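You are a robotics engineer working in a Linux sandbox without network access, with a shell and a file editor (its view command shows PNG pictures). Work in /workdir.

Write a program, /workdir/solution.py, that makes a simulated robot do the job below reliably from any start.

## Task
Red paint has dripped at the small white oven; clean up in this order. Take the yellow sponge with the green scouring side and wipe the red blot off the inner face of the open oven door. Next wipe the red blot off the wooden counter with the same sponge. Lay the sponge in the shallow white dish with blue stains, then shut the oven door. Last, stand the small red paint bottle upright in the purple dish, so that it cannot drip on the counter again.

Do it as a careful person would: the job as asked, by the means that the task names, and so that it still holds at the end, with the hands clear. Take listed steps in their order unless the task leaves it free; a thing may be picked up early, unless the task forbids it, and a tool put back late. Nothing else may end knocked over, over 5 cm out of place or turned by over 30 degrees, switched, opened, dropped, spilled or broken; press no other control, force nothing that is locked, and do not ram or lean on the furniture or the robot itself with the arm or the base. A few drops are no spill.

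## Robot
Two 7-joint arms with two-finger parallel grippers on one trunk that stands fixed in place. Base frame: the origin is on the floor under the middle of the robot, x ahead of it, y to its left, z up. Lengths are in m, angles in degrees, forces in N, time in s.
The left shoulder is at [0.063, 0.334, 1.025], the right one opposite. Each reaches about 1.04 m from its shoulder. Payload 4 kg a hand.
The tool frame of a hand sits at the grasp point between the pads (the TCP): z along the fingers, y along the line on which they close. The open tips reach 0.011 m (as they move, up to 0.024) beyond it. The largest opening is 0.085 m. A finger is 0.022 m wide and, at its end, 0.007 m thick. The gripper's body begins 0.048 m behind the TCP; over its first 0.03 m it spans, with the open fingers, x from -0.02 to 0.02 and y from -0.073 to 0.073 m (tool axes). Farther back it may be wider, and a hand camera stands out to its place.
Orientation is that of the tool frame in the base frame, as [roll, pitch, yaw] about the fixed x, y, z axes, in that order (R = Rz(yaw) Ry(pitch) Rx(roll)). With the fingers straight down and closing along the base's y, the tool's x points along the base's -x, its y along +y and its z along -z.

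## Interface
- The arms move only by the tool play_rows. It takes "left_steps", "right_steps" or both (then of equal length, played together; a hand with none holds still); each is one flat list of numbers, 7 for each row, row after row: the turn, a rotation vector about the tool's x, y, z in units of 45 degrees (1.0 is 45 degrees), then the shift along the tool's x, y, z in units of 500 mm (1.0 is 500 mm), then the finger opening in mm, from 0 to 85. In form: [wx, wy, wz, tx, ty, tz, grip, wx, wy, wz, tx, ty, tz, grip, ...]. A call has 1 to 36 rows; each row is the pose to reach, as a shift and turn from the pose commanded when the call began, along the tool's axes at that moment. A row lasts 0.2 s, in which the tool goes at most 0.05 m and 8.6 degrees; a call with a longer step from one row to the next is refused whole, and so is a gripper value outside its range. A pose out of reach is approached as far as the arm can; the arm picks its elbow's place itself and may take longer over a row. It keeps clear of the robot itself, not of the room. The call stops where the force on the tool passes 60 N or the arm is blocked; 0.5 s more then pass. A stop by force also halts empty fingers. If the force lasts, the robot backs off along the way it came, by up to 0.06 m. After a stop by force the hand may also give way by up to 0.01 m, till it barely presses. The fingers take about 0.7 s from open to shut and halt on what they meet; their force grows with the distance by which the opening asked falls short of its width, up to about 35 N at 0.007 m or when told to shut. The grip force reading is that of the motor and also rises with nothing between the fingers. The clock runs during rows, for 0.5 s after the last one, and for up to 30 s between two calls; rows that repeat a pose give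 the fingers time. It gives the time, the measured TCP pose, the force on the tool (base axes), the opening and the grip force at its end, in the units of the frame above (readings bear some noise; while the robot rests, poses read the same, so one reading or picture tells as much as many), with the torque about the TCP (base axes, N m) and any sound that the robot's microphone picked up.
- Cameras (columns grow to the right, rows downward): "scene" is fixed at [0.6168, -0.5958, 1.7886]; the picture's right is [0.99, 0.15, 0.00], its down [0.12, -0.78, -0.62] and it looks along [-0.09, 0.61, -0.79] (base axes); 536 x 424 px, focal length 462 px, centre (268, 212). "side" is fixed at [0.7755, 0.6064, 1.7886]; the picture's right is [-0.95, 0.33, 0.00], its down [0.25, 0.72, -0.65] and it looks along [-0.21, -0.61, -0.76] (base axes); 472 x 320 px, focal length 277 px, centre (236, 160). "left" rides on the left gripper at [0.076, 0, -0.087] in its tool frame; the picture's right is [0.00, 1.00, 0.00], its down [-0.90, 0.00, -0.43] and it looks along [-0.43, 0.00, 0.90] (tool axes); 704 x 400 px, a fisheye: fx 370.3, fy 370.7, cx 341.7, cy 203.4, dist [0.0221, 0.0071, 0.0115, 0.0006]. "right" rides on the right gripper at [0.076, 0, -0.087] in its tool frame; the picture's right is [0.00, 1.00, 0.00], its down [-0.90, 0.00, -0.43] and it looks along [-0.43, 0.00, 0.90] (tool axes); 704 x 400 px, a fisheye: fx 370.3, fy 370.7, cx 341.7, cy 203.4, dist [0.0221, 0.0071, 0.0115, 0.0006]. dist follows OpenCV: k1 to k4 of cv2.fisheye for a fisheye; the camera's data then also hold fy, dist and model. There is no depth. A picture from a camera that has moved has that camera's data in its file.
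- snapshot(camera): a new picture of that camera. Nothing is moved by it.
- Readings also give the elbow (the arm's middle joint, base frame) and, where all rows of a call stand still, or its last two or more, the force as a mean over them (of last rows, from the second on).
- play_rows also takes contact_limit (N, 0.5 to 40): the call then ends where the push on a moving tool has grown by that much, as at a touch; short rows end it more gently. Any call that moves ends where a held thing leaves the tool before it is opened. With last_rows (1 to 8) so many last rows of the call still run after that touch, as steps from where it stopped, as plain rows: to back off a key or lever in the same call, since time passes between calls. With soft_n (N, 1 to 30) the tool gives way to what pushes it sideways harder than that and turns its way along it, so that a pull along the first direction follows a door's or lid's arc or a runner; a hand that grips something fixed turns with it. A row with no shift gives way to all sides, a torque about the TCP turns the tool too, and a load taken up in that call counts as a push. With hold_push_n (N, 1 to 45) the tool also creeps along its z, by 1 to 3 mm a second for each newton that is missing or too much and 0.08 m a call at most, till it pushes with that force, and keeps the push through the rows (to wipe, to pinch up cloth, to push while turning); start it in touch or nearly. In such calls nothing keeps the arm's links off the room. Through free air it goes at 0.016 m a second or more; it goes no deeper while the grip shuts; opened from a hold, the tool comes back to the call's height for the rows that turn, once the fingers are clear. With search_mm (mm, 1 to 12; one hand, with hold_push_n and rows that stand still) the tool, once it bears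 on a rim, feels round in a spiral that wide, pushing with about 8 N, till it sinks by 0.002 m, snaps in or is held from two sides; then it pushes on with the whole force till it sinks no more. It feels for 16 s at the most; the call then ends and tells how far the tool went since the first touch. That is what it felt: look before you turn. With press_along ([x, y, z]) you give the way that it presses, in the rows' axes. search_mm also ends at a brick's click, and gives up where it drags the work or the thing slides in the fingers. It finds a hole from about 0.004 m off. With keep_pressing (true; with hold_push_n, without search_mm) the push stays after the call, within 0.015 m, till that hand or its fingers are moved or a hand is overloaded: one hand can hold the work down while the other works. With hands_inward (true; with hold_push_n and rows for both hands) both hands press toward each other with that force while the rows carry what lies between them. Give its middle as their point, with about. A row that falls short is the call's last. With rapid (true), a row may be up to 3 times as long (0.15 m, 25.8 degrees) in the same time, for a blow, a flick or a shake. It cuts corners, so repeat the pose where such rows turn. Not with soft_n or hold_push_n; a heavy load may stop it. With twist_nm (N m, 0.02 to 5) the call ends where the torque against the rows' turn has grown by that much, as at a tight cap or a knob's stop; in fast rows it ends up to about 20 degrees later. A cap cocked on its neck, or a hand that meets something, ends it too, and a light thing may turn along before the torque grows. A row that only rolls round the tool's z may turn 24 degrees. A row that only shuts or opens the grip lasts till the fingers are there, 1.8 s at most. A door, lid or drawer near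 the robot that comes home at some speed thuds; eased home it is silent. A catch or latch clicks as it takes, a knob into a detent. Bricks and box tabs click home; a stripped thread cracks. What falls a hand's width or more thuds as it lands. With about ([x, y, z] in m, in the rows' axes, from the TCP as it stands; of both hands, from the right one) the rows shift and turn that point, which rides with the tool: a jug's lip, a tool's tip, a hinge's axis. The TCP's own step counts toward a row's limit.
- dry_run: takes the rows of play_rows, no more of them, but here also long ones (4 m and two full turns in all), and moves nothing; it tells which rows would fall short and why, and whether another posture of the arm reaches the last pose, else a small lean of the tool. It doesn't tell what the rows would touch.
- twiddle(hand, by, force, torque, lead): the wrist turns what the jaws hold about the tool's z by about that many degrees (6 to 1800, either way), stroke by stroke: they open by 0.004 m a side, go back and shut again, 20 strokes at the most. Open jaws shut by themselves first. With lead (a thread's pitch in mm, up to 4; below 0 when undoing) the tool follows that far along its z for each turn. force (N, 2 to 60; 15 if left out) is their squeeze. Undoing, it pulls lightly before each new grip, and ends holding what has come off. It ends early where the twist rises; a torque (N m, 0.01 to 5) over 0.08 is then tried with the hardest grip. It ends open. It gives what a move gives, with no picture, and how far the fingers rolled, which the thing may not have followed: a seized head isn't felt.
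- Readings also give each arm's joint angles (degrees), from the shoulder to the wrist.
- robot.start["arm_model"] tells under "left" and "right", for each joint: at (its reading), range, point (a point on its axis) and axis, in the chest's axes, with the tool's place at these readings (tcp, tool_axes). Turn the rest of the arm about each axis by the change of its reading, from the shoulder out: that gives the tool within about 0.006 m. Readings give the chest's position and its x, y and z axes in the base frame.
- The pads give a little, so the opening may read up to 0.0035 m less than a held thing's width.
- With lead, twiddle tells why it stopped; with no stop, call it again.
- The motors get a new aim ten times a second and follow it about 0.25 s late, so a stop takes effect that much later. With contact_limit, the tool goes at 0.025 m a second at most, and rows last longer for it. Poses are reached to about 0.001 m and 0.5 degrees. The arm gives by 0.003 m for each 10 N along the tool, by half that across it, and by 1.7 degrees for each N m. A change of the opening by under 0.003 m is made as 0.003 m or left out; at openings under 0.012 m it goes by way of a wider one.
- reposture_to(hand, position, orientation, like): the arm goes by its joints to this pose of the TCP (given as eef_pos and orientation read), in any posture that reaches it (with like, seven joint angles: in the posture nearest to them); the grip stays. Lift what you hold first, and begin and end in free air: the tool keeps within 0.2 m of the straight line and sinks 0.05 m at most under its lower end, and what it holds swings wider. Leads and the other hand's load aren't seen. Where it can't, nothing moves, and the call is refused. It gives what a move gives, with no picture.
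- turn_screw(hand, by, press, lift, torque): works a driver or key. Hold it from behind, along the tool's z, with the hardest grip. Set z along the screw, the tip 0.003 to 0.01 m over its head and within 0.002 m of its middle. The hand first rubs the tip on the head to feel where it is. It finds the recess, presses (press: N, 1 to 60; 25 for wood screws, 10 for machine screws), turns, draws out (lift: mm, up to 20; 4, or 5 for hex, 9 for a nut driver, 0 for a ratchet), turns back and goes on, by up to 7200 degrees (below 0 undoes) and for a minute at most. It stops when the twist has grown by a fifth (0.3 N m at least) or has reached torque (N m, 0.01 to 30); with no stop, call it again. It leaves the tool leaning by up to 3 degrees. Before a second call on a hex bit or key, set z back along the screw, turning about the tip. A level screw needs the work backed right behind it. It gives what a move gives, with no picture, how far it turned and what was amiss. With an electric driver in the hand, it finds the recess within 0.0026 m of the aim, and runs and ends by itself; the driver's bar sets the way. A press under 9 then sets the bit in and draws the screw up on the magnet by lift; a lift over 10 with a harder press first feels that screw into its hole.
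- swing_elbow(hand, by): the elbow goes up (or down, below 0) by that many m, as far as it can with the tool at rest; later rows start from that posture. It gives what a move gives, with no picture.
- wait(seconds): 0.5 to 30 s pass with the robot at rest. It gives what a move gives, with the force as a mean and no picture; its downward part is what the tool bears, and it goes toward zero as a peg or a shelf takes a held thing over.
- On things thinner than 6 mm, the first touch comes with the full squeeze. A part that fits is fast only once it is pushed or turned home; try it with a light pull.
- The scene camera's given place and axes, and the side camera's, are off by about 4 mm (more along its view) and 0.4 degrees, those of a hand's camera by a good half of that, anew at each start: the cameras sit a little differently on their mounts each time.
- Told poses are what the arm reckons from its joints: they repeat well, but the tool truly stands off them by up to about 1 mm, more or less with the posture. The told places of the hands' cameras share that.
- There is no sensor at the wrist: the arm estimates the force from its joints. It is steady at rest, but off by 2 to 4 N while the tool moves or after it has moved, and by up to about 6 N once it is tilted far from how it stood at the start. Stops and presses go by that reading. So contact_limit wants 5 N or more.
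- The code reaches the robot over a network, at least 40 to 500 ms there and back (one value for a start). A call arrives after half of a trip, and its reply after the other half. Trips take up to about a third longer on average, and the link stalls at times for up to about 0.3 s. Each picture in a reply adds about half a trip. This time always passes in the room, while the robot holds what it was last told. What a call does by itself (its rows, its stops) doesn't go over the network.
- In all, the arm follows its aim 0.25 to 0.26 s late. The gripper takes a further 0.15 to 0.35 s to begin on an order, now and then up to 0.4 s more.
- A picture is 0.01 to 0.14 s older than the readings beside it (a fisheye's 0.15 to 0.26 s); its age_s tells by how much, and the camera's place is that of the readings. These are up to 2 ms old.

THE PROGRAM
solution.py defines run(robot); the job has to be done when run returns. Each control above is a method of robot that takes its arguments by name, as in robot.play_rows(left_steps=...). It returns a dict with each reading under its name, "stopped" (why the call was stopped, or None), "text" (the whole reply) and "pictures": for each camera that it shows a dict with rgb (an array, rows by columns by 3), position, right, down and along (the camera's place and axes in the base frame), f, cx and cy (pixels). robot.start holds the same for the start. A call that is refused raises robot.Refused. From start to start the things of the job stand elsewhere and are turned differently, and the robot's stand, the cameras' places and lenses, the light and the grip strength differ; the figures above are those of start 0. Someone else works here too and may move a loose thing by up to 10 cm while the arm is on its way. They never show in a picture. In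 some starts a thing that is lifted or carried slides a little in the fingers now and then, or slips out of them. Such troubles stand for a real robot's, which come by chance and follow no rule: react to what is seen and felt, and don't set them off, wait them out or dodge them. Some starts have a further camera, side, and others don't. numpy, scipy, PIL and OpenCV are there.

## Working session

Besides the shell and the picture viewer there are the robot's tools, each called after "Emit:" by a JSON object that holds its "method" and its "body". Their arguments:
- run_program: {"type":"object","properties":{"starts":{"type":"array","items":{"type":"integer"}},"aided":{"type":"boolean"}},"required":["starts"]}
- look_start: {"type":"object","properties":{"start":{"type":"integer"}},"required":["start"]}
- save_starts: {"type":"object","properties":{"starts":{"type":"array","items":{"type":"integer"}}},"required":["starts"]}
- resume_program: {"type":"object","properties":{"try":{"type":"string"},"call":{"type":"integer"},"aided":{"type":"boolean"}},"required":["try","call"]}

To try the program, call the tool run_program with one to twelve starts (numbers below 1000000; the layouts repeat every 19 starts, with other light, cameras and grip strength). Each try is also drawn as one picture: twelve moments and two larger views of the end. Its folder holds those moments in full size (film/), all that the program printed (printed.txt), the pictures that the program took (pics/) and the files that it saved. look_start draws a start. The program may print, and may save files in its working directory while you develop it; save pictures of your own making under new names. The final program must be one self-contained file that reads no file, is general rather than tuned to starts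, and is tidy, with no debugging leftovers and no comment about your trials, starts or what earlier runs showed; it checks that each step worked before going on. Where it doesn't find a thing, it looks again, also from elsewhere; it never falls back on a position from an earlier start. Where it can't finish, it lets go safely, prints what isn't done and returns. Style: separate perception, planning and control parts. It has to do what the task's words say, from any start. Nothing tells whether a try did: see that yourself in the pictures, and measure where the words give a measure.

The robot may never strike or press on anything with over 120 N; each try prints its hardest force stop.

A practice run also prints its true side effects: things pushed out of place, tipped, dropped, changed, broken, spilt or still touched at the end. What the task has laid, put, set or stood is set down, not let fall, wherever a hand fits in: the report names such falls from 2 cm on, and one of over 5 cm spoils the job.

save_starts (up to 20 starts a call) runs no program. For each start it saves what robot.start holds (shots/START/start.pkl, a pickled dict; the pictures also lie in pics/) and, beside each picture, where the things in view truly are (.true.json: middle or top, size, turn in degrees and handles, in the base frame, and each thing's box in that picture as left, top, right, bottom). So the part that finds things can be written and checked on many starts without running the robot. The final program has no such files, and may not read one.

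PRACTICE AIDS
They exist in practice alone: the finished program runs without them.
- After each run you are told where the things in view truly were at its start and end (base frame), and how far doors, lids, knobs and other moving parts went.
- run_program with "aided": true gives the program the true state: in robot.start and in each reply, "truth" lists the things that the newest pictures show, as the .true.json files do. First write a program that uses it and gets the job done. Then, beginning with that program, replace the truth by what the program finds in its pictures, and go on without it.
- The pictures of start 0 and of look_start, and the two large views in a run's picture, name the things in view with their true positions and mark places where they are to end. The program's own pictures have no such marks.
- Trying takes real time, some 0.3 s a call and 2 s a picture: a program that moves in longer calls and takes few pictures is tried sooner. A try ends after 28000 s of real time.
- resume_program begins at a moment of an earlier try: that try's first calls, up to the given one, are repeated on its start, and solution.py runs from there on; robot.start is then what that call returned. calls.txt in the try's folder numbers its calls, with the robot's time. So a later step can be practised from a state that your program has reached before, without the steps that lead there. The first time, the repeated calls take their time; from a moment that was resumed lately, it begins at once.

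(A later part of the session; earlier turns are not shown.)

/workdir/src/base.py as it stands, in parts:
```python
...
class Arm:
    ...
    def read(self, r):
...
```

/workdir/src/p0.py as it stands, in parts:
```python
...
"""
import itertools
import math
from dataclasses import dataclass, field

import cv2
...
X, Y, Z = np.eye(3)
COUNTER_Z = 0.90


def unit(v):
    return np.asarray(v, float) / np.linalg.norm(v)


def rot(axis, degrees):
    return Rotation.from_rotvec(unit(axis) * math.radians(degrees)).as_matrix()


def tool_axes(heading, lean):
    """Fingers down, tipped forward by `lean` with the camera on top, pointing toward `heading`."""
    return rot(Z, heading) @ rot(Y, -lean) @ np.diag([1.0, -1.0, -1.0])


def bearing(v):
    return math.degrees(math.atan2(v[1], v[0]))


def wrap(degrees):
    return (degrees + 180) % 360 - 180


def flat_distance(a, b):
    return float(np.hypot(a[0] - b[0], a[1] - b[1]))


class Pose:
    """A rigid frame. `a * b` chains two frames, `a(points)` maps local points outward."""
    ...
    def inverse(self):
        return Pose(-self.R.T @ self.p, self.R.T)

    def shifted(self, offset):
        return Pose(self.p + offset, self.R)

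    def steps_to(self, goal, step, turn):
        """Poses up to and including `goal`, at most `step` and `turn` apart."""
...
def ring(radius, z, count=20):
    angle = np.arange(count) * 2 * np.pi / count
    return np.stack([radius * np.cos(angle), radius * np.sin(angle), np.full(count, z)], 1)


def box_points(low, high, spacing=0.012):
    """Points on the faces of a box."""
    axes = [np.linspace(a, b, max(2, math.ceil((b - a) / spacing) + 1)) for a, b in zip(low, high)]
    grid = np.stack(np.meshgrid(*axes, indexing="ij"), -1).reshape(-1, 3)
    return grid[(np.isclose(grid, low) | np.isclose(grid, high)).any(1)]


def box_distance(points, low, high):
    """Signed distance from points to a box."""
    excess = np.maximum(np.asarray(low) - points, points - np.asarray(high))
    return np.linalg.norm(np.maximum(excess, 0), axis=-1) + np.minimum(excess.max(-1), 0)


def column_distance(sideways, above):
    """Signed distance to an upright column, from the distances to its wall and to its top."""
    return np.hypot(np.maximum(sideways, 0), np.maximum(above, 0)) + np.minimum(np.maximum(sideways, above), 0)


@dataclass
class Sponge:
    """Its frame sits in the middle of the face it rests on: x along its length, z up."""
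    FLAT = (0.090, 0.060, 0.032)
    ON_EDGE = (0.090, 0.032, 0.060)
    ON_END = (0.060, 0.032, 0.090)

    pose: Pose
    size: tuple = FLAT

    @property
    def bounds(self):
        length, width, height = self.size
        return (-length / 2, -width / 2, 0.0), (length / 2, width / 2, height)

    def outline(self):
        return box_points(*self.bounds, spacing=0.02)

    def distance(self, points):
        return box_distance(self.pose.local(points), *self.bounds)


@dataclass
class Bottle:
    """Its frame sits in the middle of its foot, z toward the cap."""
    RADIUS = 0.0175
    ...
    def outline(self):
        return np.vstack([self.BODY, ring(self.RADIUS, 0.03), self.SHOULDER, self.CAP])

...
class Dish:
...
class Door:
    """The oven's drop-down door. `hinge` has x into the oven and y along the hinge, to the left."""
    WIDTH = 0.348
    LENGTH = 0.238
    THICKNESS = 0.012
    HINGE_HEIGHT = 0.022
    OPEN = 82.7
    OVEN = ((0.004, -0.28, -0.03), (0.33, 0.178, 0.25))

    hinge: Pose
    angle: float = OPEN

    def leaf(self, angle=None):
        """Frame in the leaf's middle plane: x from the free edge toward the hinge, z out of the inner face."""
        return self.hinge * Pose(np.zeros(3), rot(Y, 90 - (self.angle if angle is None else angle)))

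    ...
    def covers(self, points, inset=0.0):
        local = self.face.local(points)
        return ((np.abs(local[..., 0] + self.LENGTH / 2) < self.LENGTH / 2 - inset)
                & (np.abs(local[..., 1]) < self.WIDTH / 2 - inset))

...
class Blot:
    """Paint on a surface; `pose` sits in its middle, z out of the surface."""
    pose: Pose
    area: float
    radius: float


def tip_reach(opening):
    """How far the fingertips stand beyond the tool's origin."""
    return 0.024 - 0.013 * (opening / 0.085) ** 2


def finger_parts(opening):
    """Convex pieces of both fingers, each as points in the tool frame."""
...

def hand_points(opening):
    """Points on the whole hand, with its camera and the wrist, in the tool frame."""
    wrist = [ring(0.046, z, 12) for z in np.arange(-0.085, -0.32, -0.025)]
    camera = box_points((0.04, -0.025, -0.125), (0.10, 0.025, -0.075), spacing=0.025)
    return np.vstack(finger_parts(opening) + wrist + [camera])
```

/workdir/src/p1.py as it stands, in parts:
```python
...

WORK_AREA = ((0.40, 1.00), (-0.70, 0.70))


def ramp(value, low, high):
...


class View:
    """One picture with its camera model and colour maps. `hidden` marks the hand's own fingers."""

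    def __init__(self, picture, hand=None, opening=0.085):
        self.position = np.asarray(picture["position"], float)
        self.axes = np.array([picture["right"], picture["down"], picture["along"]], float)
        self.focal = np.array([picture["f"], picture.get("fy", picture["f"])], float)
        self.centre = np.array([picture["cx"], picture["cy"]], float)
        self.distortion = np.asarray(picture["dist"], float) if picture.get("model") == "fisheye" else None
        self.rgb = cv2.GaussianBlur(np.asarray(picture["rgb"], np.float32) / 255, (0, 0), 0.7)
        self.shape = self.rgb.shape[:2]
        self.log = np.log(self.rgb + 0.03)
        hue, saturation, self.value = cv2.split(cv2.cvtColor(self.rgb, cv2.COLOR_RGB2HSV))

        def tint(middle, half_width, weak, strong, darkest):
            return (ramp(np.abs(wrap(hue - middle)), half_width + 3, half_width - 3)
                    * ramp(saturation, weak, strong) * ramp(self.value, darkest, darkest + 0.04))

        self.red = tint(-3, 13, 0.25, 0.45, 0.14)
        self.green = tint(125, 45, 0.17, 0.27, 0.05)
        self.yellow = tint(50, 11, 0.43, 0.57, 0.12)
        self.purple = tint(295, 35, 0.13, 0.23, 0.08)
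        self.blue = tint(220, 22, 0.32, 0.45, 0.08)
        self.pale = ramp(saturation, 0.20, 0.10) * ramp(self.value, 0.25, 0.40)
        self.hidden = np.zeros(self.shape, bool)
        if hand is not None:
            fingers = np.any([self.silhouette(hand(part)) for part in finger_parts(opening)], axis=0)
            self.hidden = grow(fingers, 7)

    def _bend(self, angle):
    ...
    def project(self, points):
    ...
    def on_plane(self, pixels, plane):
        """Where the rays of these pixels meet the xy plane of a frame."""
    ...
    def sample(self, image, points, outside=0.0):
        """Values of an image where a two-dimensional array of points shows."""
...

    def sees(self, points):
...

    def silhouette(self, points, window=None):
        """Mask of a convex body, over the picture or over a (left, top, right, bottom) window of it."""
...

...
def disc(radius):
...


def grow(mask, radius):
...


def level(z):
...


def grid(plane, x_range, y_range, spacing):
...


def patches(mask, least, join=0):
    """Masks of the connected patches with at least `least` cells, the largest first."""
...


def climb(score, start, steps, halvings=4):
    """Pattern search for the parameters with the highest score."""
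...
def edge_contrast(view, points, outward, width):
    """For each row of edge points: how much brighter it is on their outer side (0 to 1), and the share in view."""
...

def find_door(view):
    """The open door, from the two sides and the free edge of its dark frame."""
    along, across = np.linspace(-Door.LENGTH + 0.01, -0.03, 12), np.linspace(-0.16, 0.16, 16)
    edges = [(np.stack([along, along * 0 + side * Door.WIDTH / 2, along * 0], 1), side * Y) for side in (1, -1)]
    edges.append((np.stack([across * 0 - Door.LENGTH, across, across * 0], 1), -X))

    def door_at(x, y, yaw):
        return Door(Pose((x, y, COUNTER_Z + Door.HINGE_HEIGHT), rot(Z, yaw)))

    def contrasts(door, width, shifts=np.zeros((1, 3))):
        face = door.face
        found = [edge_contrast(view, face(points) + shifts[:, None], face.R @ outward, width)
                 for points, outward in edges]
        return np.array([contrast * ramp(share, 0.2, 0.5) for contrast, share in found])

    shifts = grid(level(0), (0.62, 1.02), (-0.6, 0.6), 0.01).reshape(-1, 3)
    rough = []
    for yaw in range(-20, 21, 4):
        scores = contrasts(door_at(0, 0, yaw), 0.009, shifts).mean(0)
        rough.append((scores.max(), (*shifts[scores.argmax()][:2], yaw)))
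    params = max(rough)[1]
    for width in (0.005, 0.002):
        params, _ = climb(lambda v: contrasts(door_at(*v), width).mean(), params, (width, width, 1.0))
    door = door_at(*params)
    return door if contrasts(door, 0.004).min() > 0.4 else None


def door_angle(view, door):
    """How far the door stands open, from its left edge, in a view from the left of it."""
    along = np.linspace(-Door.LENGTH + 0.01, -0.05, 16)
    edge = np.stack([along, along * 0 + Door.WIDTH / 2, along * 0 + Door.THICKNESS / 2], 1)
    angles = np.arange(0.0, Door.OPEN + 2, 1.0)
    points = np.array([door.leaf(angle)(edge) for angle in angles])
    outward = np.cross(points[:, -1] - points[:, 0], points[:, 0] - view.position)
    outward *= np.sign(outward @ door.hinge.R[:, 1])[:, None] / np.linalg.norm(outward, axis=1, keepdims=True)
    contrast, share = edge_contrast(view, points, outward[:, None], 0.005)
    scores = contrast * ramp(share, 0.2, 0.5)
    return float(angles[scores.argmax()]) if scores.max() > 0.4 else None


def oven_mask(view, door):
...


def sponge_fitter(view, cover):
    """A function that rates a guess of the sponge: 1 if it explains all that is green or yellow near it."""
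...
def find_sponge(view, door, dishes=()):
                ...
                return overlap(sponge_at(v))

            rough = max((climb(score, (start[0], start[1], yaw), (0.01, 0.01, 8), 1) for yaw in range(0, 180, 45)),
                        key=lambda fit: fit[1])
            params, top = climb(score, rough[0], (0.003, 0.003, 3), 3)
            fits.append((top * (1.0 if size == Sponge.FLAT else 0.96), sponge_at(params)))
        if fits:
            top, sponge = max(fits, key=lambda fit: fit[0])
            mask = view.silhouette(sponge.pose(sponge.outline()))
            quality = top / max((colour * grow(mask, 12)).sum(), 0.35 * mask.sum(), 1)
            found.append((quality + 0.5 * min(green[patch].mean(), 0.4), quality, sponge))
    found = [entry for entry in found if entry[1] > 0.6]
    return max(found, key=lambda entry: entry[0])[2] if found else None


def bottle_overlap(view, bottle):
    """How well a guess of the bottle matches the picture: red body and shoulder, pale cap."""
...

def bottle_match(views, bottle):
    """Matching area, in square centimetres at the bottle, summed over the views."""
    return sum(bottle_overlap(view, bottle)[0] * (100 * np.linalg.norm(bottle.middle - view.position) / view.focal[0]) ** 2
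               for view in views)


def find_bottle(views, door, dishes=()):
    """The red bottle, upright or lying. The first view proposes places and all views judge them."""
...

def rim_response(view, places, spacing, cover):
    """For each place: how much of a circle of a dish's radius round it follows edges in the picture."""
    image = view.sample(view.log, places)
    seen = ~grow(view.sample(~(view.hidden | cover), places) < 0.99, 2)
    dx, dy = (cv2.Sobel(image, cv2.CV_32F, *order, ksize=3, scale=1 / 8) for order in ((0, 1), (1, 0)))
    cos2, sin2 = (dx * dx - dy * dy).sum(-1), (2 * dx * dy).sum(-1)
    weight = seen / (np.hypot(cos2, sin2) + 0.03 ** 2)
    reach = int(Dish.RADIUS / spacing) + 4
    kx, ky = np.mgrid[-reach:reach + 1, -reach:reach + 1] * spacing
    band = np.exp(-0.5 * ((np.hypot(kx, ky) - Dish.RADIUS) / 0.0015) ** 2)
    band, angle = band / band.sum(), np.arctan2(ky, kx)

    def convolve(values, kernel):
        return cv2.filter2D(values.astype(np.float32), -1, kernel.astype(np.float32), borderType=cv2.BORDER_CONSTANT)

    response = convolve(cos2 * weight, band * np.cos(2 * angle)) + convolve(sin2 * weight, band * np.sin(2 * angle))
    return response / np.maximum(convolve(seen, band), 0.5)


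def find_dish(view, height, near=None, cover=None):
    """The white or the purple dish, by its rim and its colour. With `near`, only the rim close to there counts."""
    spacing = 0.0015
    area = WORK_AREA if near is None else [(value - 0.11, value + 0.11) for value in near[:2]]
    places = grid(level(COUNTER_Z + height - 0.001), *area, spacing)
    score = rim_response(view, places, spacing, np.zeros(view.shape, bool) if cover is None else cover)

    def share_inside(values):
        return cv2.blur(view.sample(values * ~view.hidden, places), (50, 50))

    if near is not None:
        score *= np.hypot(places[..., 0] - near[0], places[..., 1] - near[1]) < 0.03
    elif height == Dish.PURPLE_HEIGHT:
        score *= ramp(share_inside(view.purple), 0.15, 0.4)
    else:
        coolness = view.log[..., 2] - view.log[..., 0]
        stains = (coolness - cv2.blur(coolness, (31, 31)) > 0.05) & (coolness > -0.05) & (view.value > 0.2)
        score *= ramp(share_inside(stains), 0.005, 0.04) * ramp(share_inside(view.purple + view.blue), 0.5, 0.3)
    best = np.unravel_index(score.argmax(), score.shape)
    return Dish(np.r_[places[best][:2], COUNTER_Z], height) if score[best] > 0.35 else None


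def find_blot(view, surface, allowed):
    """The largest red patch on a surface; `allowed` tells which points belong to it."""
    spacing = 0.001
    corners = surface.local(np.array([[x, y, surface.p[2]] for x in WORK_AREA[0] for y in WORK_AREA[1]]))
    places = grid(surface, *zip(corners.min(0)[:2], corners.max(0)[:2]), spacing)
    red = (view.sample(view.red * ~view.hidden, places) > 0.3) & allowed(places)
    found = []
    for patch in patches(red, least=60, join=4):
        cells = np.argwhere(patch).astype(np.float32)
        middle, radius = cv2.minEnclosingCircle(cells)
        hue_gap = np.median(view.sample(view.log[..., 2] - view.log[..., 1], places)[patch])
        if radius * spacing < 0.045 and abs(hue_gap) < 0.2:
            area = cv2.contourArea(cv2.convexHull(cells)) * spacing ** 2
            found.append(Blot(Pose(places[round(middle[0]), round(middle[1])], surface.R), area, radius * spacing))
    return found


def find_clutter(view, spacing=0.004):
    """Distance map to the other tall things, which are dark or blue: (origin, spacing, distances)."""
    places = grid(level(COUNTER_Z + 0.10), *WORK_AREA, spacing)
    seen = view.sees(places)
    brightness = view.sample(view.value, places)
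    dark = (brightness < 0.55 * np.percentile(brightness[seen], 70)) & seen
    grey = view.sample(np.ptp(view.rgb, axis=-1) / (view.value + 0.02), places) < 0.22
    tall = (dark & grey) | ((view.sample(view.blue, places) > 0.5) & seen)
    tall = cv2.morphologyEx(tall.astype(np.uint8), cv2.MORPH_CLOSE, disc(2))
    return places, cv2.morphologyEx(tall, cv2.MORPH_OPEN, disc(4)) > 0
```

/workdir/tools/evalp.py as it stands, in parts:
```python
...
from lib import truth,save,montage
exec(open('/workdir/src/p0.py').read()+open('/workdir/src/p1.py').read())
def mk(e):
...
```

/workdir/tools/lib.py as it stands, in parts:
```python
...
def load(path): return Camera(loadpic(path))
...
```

View /workdir/view/a.png

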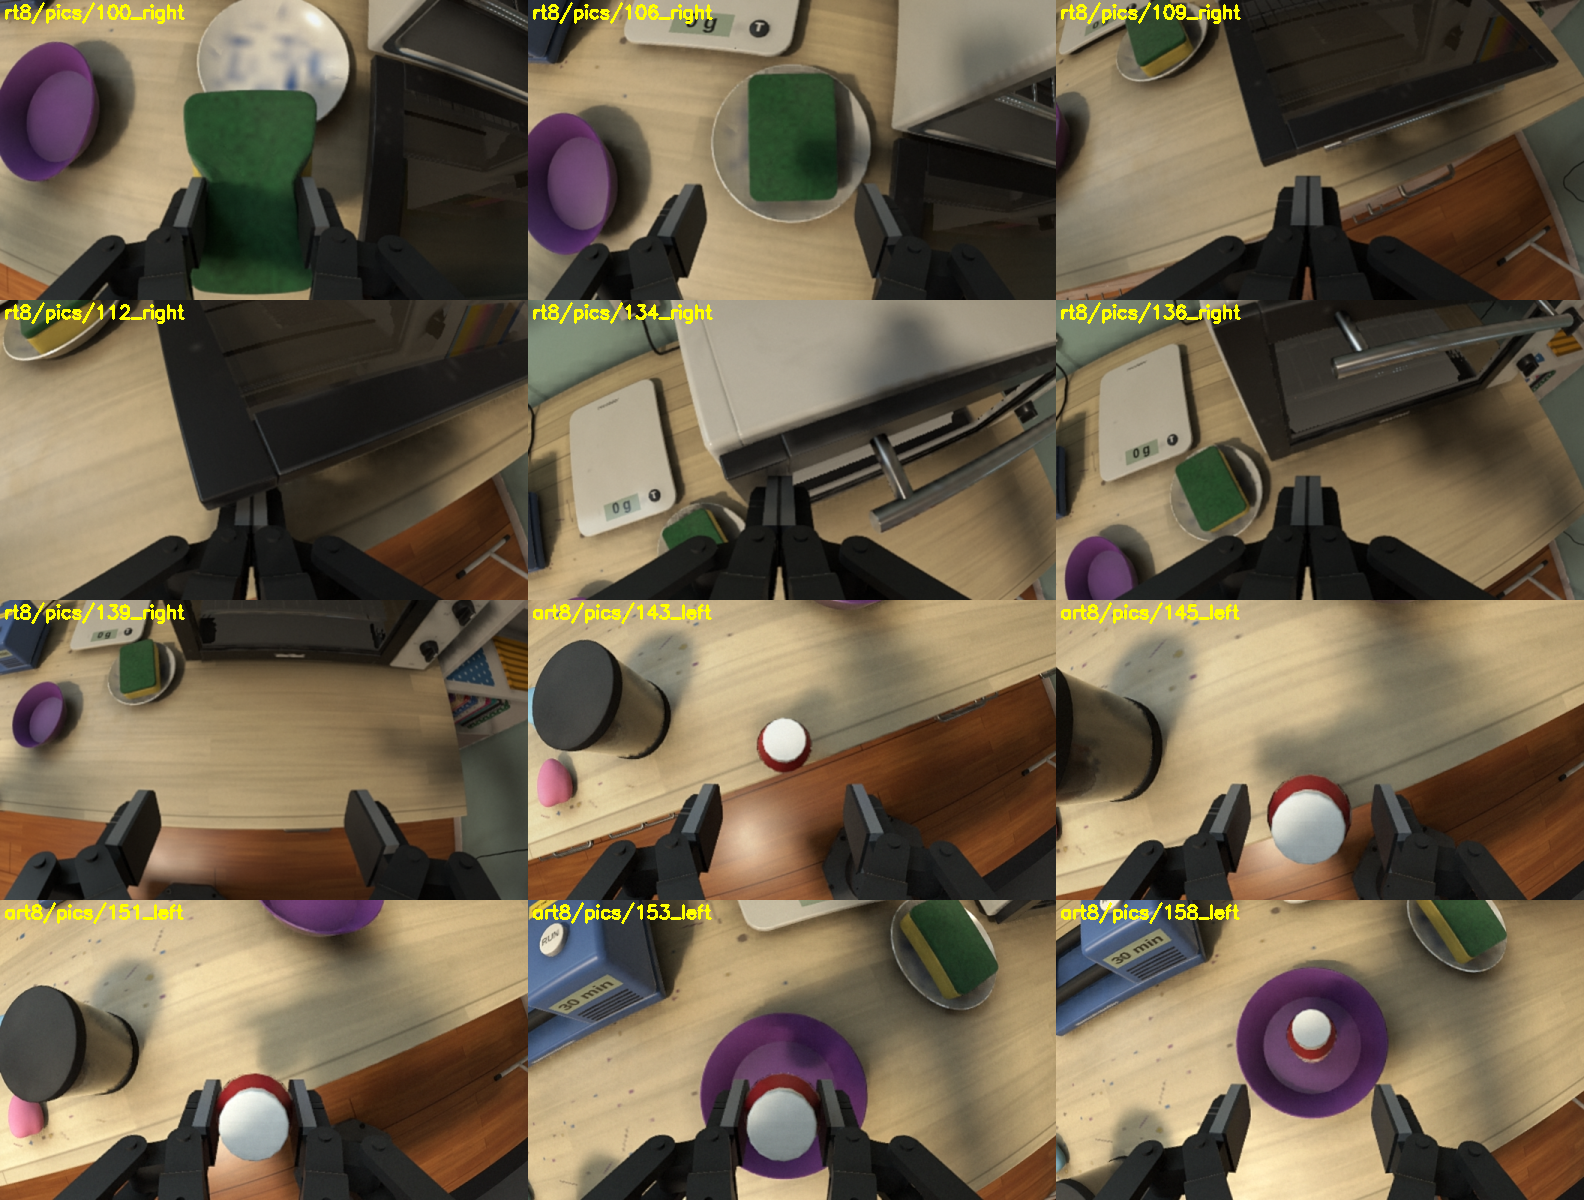

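```bash
cd /workdir && python3 - <<'EOF'
import re
p=open('src/p0.py').read()
p=p.replace("import itertools\nimport math\nfrom dataclasses import dataclass, field\n","import functools\nimport itertools\nimport math\nfrom dataclasses import dataclass, replace\n")
p=p.replace("COUNTER_Z = 0.90\n","COUNTER_Z = 0.90\nWORK_AREA = ((0.40, 1.00), (-0.70, 0.70))\n")
p=p.replace("LENGTH = 0.238","LENGTH = 0.234")
p=p.replace('''    def outline(self):
        return box_points(*self.bounds, spacing=0.02)
''','''    @property
    def middle(self):
        return self.pose(Z * self.size[2] / 2)

    def outline(self):
        return self.pose(box_points(*self.bounds, spacing=0.016))
''')
p=p.replace("return np.vstack([self.BODY, ring(self.RADIUS, 0.03), self.SHOULDER, self.CAP])","return self.pose(np.vstack([self.BODY, ring(self.RADIUS, 0.03), self.SHOULDER, self.CAP]))")
a=p.index("    def outline(self):\n        return self.centre"); b=p.index("@dataclass\nclass Door")
p=p[:a]+'''    @property
    def middle(self):
        return self.centre + Z * self.height / 2

    def outline(self):
        return self.centre + np.vstack([ring(self.RADIUS, self.height), ring(0.04, 0.0)])

    def distance(self, points):
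        local = points - self.centre
        radial = np.hypot(local[..., 0], local[..., 1])
        inside = self.FLOOR + (self.height - self.FLOOR) * np.clip((radial - 0.043) / 0.016, 0, 1)
        return column_distance(radial - self.RADIUS, local[..., 2] - inside)


'''+p[b:]
p=p.replace('''    def distance(self, points):
        return box_distance(self.leaf().local(points), *self.bounds)

    def oven_distance(self, points):
        return box_distance(self.hinge.local(points), *self.OVEN)
''','''    def distance(self, points):
        """Distance to the leaf with its handle, or to the oven."""
        on_leaf = self.leaf().local(points)
        return np.min([box_distance(on_leaf, *self.bounds), box_distance(on_leaf, *self.HANDLE),
                       box_distance(self.hinge.local(points), *self.OVEN)], axis=0)
''')
p=p.replace("    OVEN = (","    HANDLE = ((-0.228, -0.12, -0.052), (-0.212, 0.12, 0.0))\n    OVEN = (")
p=p.replace('''def tip_reach(''','''class Clutter:
    """The other tall things, as columns over the marked cells of a grid on the work area."""
    HEIGHT = 0.115
    SPACING = 0.004

    def __init__(self, cells):
        self.sideways = (cv2.distanceTransform((~cells).astype(np.uint8), cv2.DIST_L2, 5) - 1) * self.SPACING

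    def distance(self, points):
        cell = np.round((points[..., :2] - np.array(WORK_AREA)[:, 0]) / self.SPACING).astype(int)
        cell = np.clip(cell, 0, np.array(self.sideways.shape) - 1)
        return column_distance(self.sideways[cell[..., 0], cell[..., 1]], points[..., 2] - COUNTER_Z - self.HEIGHT)


def tip_reach(''')
p=p.replace("def hand_points(opening):","@functools.lru_cache\ndef hand_points(opening):")
open('src/p0.py','w').write(p)

p=open('src/p1.py').read()
p=p.replace("WORK_AREA = ((0.40, 1.00), (-0.70, 0.70))\n\n","")
p=p.replace('''`hidden` marks the hand's own fingers."""

    def __init__(self, picture, hand=None, opening=0.085):''','''`hidden` marks what blocks the view."""

    def __init__(self, picture):''')
p=p.replace('''        if hand is not None:
            fingers = np.any([self.silhouette(hand(part)) for part in finger_parts(opening)], axis=0)
            self.hidden = grow(fingers, 7)
''','''
    def without(self, *bodies):
        """The same view with convex bodies, each given as points, marked as hidden."""
        view = copy.copy(self)
        for points in bodies:
            view.hidden = view.hidden | grow(self.silhouette(points), round(self.focal[0] / 55))
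        return view
''')
p=p.replace("view.silhouette(sponge.pose(sponge.outline()))","view.silhouette(sponge.outline())")
# door
a=p.index("def find_door(view):"); b=p.index("def door_angle")
p=p[:a]+'''def find_door(view, near=None):
    """The open door, from the edges of its dark frame. With an earlier sighting, its left corner is enough."""
    along, across = np.linspace(-Door.LENGTH + 0.01, -0.03, 12), np.linspace(-0.16, 0.16, 16)
    edges = [(np.stack([across * 0 - Door.LENGTH, across, across * 0], 1), -X)]
    edges += [(np.stack([along, along * 0 + side * Door.WIDTH / 2, along * 0], 1), side * Y)
              for side in ((1,) if near else (1, -1))]

    def door_at(x, y, yaw):
        return Door(Pose((x, y, COUNTER_Z + Door.HINGE_HEIGHT), rot(Z, yaw)))

    def contrasts(door, width, shifts=np.zeros((1, 3))):
        face = door.face
        found = [edge_contrast(view, face(points) + shifts[:, None], face.R @ outward, width)
                 for points, outward in edges]
        return np.array([contrast * ramp(share, 0.15, 0.4) for contrast, share in found])

    if near:
        params = (*near.hinge.p[:2], bearing(near.hinge.R[:, 0]))
    else:
        shifts = grid(level(0), (0.62, 1.02), (-0.6, 0.6), 0.01).reshape(-1, 3)
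        rough = {yaw: contrasts(door_at(0, 0, yaw), 0.009, shifts).mean(0) for yaw in range(-20, 21, 4)}
        yaw = max(rough, key=lambda key: rough[key].max())
        params = (*shifts[rough[yaw].argmax()][:2], yaw)
    for width in (0.005, 0.002):
        params, _ = climb(lambda v: contrasts(door_at(*v), width).mean(), params, (width, width, 0 if near else 1))
    door = door_at(*params)
    return door if contrasts(door, 0.004).min() > 0.4 else None


'''+p[b:]
# bottle: single view
a=p.index("def bottle_match(views, bottle):"); b=p.index("def rim_response")
p=p[:a]+'''def find_bottle(view, door, dishes=()):
    """The red bottle, upright or lying."""
    places = grid(level(COUNTER_Z + 0.04), *WORK_AREA, 0.002)
    red = view.sample(view.red * ~oven_mask(view, door) * ~view.hidden, places) > 0.6
    found = []
    for patch in patches(red, least=25, join=6)[:5]:
        seed = places[patch].mean(0)
        ground = COUNTER_Z + Dish.FLOOR * any(flat_distance(seed, dish.centre) < 0.04 for dish in dishes)

        def upright(v, ground=ground):
            return Bottle(Pose((v[0], v[1], ground)))

        def lying(v, ground=ground):
            axes = rot(Z, v[2]) @ rot(Y, 90)
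            return Bottle(Pose((v[0], v[1], ground + Bottle.RADIUS) - axes[:, 2] * 0.038, axes))

        def spot(z, seed=seed):
            return view.on_plane(view.project(seed), level(COUNTER_Z + z))[:2]

        guesses = [(upright, spot(z), (0.006, 0.006)) for z in (0.02, 0.045, 0.07)]
        guesses += [(lying, (*spot(0.02), yaw), (0.006, 0.006, 12)) for yaw in range(0, 360, 60)]
        rough = [(*climb(lambda v: bottle_overlap(view, model(v))[0], start, steps, 1), model, steps)
                 for model, start, steps in guesses]
        params, _, model, steps = max(rough, key=lambda fit: fit[1])
        params, _ = climb(lambda v: bottle_overlap(view, model(v))[0], params, np.array(steps) / 3, 3)
        total, area = bottle_overlap(view, model(params))
        if area > 60 and total > 0.25 * area:
            found.append((total / area, model(params)))
    return max(found, key=lambda entry: entry[0])[1] if found else None


'''+p[b:]
p=p.replace("def rim_response(view, places, spacing, cover):","def rim_response(view, places, spacing):")
p=p.replace("seen = ~grow(view.sample(~(view.hidden | cover), places) < 0.99, 2)","seen = ~grow(~view.sees(places), 2)")
p=p.replace("def find_dish(view, height, near=None, cover=None):","def find_dish(view, height, near=None):")
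p=p.replace("score = rim_response(view, places, spacing, np.zeros(view.shape, bool) if cover is None else cover)","score = rim_response(view, places, spacing)")
a=p.index("def find_blot(")
p=p[:a]+'''def find_blot(view, surface, allowed):
    """The patch of a surface that holds the most red; `allowed` tells which points belong to the surface."""
    spacing = 0.001
    corners = surface.local(np.array([[x, y, surface.p[2]] for x in WORK_AREA[0] for y in WORK_AREA[1]]))
    places = grid(surface, *zip(corners.min(0)[:2], corners.max(0)[:2]), spacing)
    red = view.sample(view.red * ~view.hidden, places) * allowed(places)
    log = view.sample(view.log, places)
    found = []
    for patch in patches(red > 0.3, least=60, join=4):
        middle, radius = cv2.minEnclosingCircle(np.argwhere(patch).astype(np.float32))
        reds, greens, blues = log[patch].T
        if radius * spacing < 0.045 and abs(np.median(blues - greens)) < 0.2:
            blot = Blot(Pose(places[round(middle[0]), round(middle[1])], surface.R), radius * spacing)
            found.append((np.sum((reds - greens) ** 2), blot))
    return max(found, key=lambda entry: entry[0])[1] if found else None


def red_marks(view, places):
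    """For a fine grid on a surface: which cells are redder than their surroundings, and which are in view."""
    rgb = view.sample(view.rgb, places)
    usual = cv2.medianBlur(np.round(rgb * 255).astype(np.uint8), 41) / np.float32(255)
    red, green, blue = np.moveaxis(rgb - usual, -1, 0)
    seen = ~grow(~view.sees(places), 6)
    return (np.minimum(red - green, red - 2 * green + blue) > 0.04) & seen, seen


def find_clutter(view, door):
    """The tall things beside the oven that have no part in the job; their tops are dark grey or blue."""
    places = grid(level(COUNTER_Z + 0.10), *WORK_AREA, Clutter.SPACING)
    seen = view.sees(places)
    below = door.hinge.local(view.on_plane(view.project(places), level(COUNTER_Z)))
    beside_oven = (below[..., 0] > -Door.LENGTH - 0.05) & (below[..., 1] > Door.WIDTH / 2 + 0.08)
    brightness = view.sample(view.value, places)
    dark = brightness < 0.55 * np.percentile(brightness[seen], 70)
    grey = view.sample(np.ptp(view.rgb, axis=-1) / (view.value + 0.02), places) < 0.22
    tall = ((dark & grey) | (view.sample(view.blue, places) > 0.5)) & seen & beside_oven
    tall = cv2.morphologyEx(tall.astype(np.uint8), cv2.MORPH_CLOSE, disc(2))
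    return Clutter(cv2.morphologyEx(tall, cv2.MORPH_OPEN, disc(4)) > 0)


def refit_held(view, hand, thing):
    """A thing in the fingers, after it may have slid along the pads or swung about them; None if it is not there."""
    if isinstance(thing, Sponge):
        waist = thing.pose(box_points((-0.028, -0.04, 0.0), (0.028, 0.04, thing.size[2])))
        overlap = sponge_fitter(view, view.silhouette(waist))[0]
    else:
        def overlap(bottle):
            return bottle_overlap(view, bottle)[0]
    area = (view.silhouette(thing.outline()) & ~view.hidden).sum()

    def moved(v):
        return replace(thing, pose=hand * Pose((v[0], 0, v[1]), rot(Y, v[2])) * hand.inverse() * thing.pose)

    params, top = climb(lambda v: overlap(moved(v)) / area, (0, 0, 0), (0.004, 0.004, 4), 2)
    return moved(params) if top > 0.2 else None


'''
open('src/p1.py','w').write(p)
p=open('src/p0.py').read()
p=p.replace("import functools","import copy\nimport functools").replace("    area: float\n","")
open('src/p0.py','w').write(p)
EOF
cat > src/p2.py <<'EOF'
# ======================================================================================
# Planning: choose hand poses that the arm reaches and that keep clear of everything else
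# ======================================================================================

SHOULDERS = {"left": np.array([0.063, 0.334, 1.025]), "right": np.array([0.063, -0.334, 1.025])}
UPPER_ARM, FOREARM, WRIST_TO_TOOL = 0.4208, 0.3143, 0.3095
LOOKOUTS = {"left": Pose((0.54, 0.34, 1.23), tool_axes(0, 32)), "right": Pose((0.54, -0.18, 1.23), tool_axes(0, 32))}
WIDE, SHUT = 0.085, 0.0
SPONGE_OPEN, SPONGE_HOLD = 0.076, 0.040
BOTTLE_OPEN, BOTTLE_HOLD = 0.060, 0.026
HOVER = 0.05


@dataclass
class Room:
    """What is known of the things on the counter. A thing that is in a hand is not listed."""
    door: Door
    clutter: Clutter = None
    white: Dish = None
    purple: Dish = None
    sponge: Sponge = None
    bottle: Bottle = None

    @property
    def dishes(self):
        return [dish for dish in (self.white, self.purple) if dish]

    def without(self, *names):
        return replace(self, **dict.fromkeys(names))

    def clearance(self, poses, body):
        """Least distance from the things to a body, given as points in the tool frame, at any of these poses."""
        points = np.vstack([pose(body) for pose in poses])
        return min(thing.distance(points).min() for thing in vars(self).values() if thing)

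    def over_counter(self, point):
        """Whether a point lies safely behind the counter's edge, up to which the open door reaches."""
        return self.door.hinge.local(point)[0] > -Door.LENGTH


@dataclass
class Grasp:
    """`hand` grips `thing`; `slide` then brings it out from under the door."""
    hand: Pose
    thing: object
    slide: np.ndarray
    clearance: float


def within_reach(side, *poses):
    """Whether the arm gets to the poses with its elbow up, and its wrist within its bend and roll."""
    for pose in poses:
        line = pose(-Z * WRIST_TO_TOOL) - SHOULDERS[side]
        span = np.linalg.norm(line)
        if not 0.30 < span < 0.715:
            return False
        along = (UPPER_ARM ** 2 - FOREARM ** 2 + span ** 2) / (2 * span)
        elbow = line * along / span + unit(Z - line * line[2] / span ** 2) * math.sqrt(UPPER_ARM ** 2 - along ** 2)
        bend = math.degrees(math.acos(np.clip(unit(line - elbow) @ pose.R[:, 2], -1, 1)))
        roll = wrap(bearing(pose.R[:, 1]) + 90 - bearing(line))
        if bend > 108 or abs(roll) > 140:
            return False
    return True


def best(options):
    """The option with the highest score, out of (score, option) pairs; None if there is none."""
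    return max(options, key=lambda option: option[0], default=(0, None))[1]


def body_points(opening, load=None):
    """The hand with what it holds."""
    return np.vstack([hand_points(opening), load.outline()]) if load else hand_points(opening)


def plan_route(room, start, goal, body):
    """Waypoints up, across and down, no higher than is needed."""
    for floor in min(start.p[2], goal.p[2]) + np.arange(0, 0.35, 0.01):
        first, second = (pose.shifted(Z * max(floor - pose.p[2], 0)) for pose in (start, goal))
        across = [first] + first.steps_to(second, 0.012, 5)
        if min(pose(body)[:, 2].min() for pose in across) > COUNTER_Z + 0.015 and room.clearance(across, body) > 0.015:
            break
    return [first, second, goal]


def plan_vantage(room, side, body, point, height, back, heading=0):
    """A pose from which the hand's camera sees a point ahead of the fingers."""
    for rise, extra in itertools.product((0, 0.03, 0.06, 0.1, 0.15), (0, 0.03, 0.06, 0.1)):
        place = np.array([point[0], point[1], COUNTER_Z + height + rise]) - rot(Z, heading) @ X * (back + extra)
        pose = Pose(place, tool_axes(heading, 30 + 100 * extra))
        if within_reach(side, pose) and room.clearance([pose], body) > 0.02:
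            return pose
    return LOOKOUTS[side]


def plan_sponge_grasp(room, sponge):
    """A grip across the sponge's middle with room for the open fingers; None if there is none."""
    room, options = room.without("sponge"), []
    leftward = room.door.hinge.R[:, 1]
    outline = sponge.outline()
    sheltered = outline[room.door.covers(outline, -0.006) & (room.door.face.local(outline)[:, 2] < -0.005)]
    slide = leftward * (Door.WIDTH / 2 + 0.008 - room.door.hinge.local(sheltered)[:, 1].min(initial=Door.WIDTH / 2 + 0.008))
    if slide.any() and room.without("door").clearance([Pose(slide * share) for share in (0.5, 1)], outline) < 0.003:
        return None
    opening = sponge.size[1] + 0.016
    for flip, lean in itertools.product((0, 180), (30, 20, 40, 10)):
        frame, axes = sponge.pose * Pose(np.zeros(3), rot(Z, flip)), tool_axes(0, lean)
        hand = frame * Pose(Z * 0.018 - axes[:, 2] * tip_reach(SPONGE_HOLD), axes)
        poses = [hand.shifted(Z * rise) for rise in np.arange(0, HOVER + 0.011, 0.015)] + [hand.shifted(slide)]
        if within_reach("right", *poses):
            clearance = room.clearance(poses, hand_points(opening))
            score = min(clearance, 0.012) - 1e-4 * abs(lean - 30) - 2e-5 * abs(bearing(frame.R[:, 0]))
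            options.append((score, Grasp(hand, replace(sponge, pose=frame), slide, clearance)))
    grasp = best(options)
    return grasp if grasp and grasp.clearance > 0.004 else None


def plan_drag(room, sponge, blots):
    """Shut fingers press on a sponge that cannot be gripped and draw it into the open: (hand pose, shift)."""
    room, options = room.without("sponge"), []
    outline, top = sponge.outline(), sponge.pose(Z * (sponge.size[2] - 0.008))
    for heading in range(0, 360, 15):
        way = rot(Z, heading) @ X
        for length in np.arange(0.01, 0.121, 0.01):
            moved = replace(sponge, pose=sponge.pose.shifted(way * length))
            on_paint = any(moved.distance(blot.pose.p) < blot.radius + 0.006 for blot in blots)
            toward_edge = way[0] < -0.01 and not room.over_counter(moved.middle)
            if on_paint or toward_edge or room.clearance([Pose(way * length)], outline[outline[:, 2] > top[2] - 0.012]) < 0.002:
                break
            if room.door.covers(moved.middle, -0.02):
                continue
            grasp = plan_sponge_grasp(room, moved)
            if grasp and grasp.clearance > 0.011:
                options.append((length + 0.5 * np.linalg.norm(grasp.slide), way, length))
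                break
    for _, way, length in sorted(options, key=lambda option: option[0]):
        lead = ((outline - top) @ way).max()
        for side_lean, offset in itertools.product((12, 25, 40), np.arange(-0.012, lead - 0.007, 0.003)):
            axes = rot(np.cross(Z, way), -side_lean) @ tool_axes(0, 12)
            hand = Pose(top + way * offset - axes[:, 2] * tip_reach(SHUT), axes)
            poses = [hand.shifted(Z * rise) for rise in np.arange(0, HOVER + 0.001, 0.01)] + [hand.shifted(way * length)]
            if within_reach("right", *poses) and room.clearance(poses, hand_points(SHUT)) > 0.007:
                # Pressed near its leading edge the sponge starts to roll, so it is moved in short pulls.
                return hand, way * (length + 0.008 if lead - offset > 0.034 else min(length + 0.008, 0.022))
    return None


def plan_strokes(room, spot, sponge):
    """Hand poses that rub the held sponge to and fro over a spot, in three lanes. The first is on the spot."""
    options = []
    for heading, swing, lane in itertools.product(range(-90, 91, 15), (0.03, 0.018), (0.016, 0.006)):
        frame = spot * Pose(np.zeros(3), rot(Z, heading))
        offsets = [(0, 0)] + [(x * lane, y * swing) for x in (0, -1, 1) for y in (1, -1, 1, -1)] + [(0, 0)]
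        poses = [frame * Pose((x, y, 0)) * sponge.pose.inverse() for x, y in offsets]
        extremes = [poses[index] for index in (5, 6, 9, 10)] + [poses[0].shifted(Z * HOVER)]
        if within_reach("right", *extremes):
            upper_half = sponge.outline()[sponge.pose.local(sponge.outline())[:, 2] > 0.02]
            clearance = room.clearance(extremes, np.vstack([hand_points(SPONGE_HOLD)[:, :], upper_half]))
            options.append((min(clearance, 0.012) + 0.1 * (swing + lane) - 2e-5 * abs(heading), poses))
    return best(options)


def plan_inspection(room, spot, sponge, side):
    """A hand pose that holds the sponge to one side of a spot, so that the camera sees the spot past it."""
    for rise in np.arange(0.05, 0.2, 0.015):
        pose = spot * Pose((0.005, side * 0.125, rise)) * sponge.pose.inverse()
        if room.clearance([pose], body_points(SPONGE_HOLD, sponge)) > 0.018:
            break
    return pose


def plan_setting(room, side, place, load, opening):
    """The hand pose that sets a held thing upright on a place, with room to open the fingers there."""
    options = []
    own_heading = bearing(load.pose.inverse().R[:, 1]) + 90
    natural = bearing(place - SHOULDERS[side]) / 2
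    for heading in range(-90, 91, 10):
        hand = Pose(place, rot(Z, heading - own_heading)) * load.pose.inverse()
        poses = [hand.shifted(Z * rise) for rise in (0, HOVER, 2 * HOVER)]
        if within_reach(side, *poses):
            body = hand_points(opening)
            clearance = room.clearance(poses, body[body[:, 2] < -0.02])
            options.append((min(clearance, 0.02) - 1e-4 * abs(heading - natural), hand))
    return best(options)


def door_push(door, angle):
    """The pose in which the shut fingertips bear on the outside of the door's left corner at an angle of the door."""
    axes = door.hinge.R @ tool_axes(-20, 45)
    corner = door.leaf(angle)((-Door.LENGTH + 0.016, Door.WIDTH / 2 - 0.02, -Door.THICKNESS / 2))
    return Pose(corner - axes @ (0.011, 0, tip_reach(SHUT)), axes)


def plan_bottle_grasp(room, bottle):
    """A grip on the upper half of the upright bottle's body; None if there is no room for one."""
    room, options = room.without("bottle"), []
    for heading, lean in itertools.product(range(-80, 81, 10), (30, 40)):
        axes = tool_axes(heading, lean)
        hand = Pose(bottle.pose(Z * 0.06) - axes[:, 2] * 0.01, axes)
        poses = [hand * Pose(-Z * back) for back in (0, 0.025, 0.05, 0.075)]
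        if within_reach("left", *poses):
            clearance = room.clearance(poses, hand_points(BOTTLE_OPEN))
            score = min(clearance, 0.02) - 1e-4 * abs(heading + 10) - 2e-4 * (lean - 30)
            options.append((score, Grasp(hand, bottle, np.zeros(3), clearance)))
    grasp = best(options)
    return grasp if grasp and grasp.clearance > 0.002 else None


EOF
cat > src/p3.py <<'EOF'
# ======================================================================================
# Control: drive one arm through poses and read what it feels
# ======================================================================================


class Unfinished(Exception):
    """A step of the job cannot be done."""


class Mishap(Exception):
    """Something unforeseen broke off a motion; the step has to look again and start over."""


class Arm:
    """One arm with its gripper and camera. `load` is what it holds, with its pose in the tool frame."""
    ROWS_PER_CALL = 36
    TURN_PER_ROW = 7.5

    def __init__(self, robot, side):
        self.robot, self.side = robot, side
        self.opening = WIDE
        self.load = None
        self._read(robot.start)

    def _read(self, reply):
        axes = Rotation.from_euler("xyz", reply[f"{self.side}_orientation"], degrees=True).as_matrix()
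        self.pose = Pose(reply[f"{self.side}_eef_pos"], axes)
        self.gap = reply[f"{self.side}_finger_gap"]
        self.squeeze = reply[f"{self.side}_gripper_force"]
        self.stopped = reply.get("stopped")
        self.clicked = "click" in reply.get("text", "").partition("heard:")[2]

    def _play(self, goals, step, rest=0, **options):
        """Go through the goals in rows of at most `step`, then stand still for `rest` rows."""
        poses = [pose for start, goal in zip([self.pose, *goals], goals)
                 for pose in start.steps_to(goal, step, self.TURN_PER_ROW)]
        poses += poses[-1:] * rest
        rows = []
        for pose in poses[:self.ROWS_PER_CALL]:
            change = self.pose.inverse() * pose
            rows += [*Rotation.from_matrix(change.R).as_rotvec(degrees=True) / 45, *change.p / 0.5, self.opening * 1000]
        self._read(self.robot.play_rows(**{f"{self.side}_steps": [float(value) for value in rows]}, **options))
        if self.load and not self.feels_load():
            self.load = None
            raise Mishap("what the hand held has slipped out")
        if not self.stopped and len(poses) > self.ROWS_PER_CALL:
            self._play(poses[self.ROWS_PER_CALL:], step, **options)

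    def feels_load(self):
        return self.squeeze > 1.5

    @property
    def body(self):
        return body_points(max(self.opening, self.gap if not self.load else 0), self.load)

    @property
    def held(self):
        """The load in the base frame."""
        return replace(self.load, pose=self.pose * self.load.pose)

    def unfold(self, pose):
        """Go to a pose by the joints, into the posture with the elbow up and the wrist in the middle of its roll."""
        swing = bearing(pose.p - SHOULDERS[self.side])
        self._read(self.robot.reposture_to(
            hand=self.side, position=pose.p.tolist(), like=[swing, 15, 0, 70, 0, 65, -swing],
            orientation=Rotation.from_matrix(pose.R).as_euler("xyz", degrees=True).tolist()))

    def move(self, *goals, step=0.035):
        """Move through free air and make sure that the hand arrives."""
        self._play(goals, step, rest=1)
        if not self.stopped and np.linalg.norm(self.pose.p - goals[-1].p) > 0.004:
            self._play(goals[-1:], step, rest=1)
        if self.stopped or np.linalg.norm(self.pose.p - goals[-1].p) > 0.012:
            raise Mishap(f"the {self.side} arm did not get where it should")

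    def feel(self, goal, force):
        """Creep toward a pose; tells whether a touch of that force ended the motion."""
        self._play([goal], 0.004, contact_limit=force)
        return bool(self.stopped)

    def rub(self, goals, push, into):
        """Go through the goals while pressing along a direction with a steady force."""
        self._play(goals, 0.012, hold_push_n=push, press_along=(self.pose.R.T @ into).tolist())
        if self.stopped:
            raise Mishap("the wiping was stopped")

    def set_fingers(self, opening):
        self.opening = opening
        self._play([self.pose], 0.01, rest=3)

    def take(self, thing, opening):
        """Close the fingers on a thing; tells whether they hold it."""
        self.set_fingers(opening)
        if self.feels_load():
            self.load = replace(thing, pose=self.pose.inverse() * thing.pose)
        return self.feels_load()

    def release(self, opening):
        self.load = None
        self.set_fingers(opening)

    def look(self):
        """A view from the hand's camera, with the fingers marked as hidden."""
        view = View(self.robot.snapshot(camera=self.side)["pictures"][self.side])
        return view.without(*(self.pose(part) for part in finger_parts(self.gap)))


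EOF
```

```text
(no output)
```

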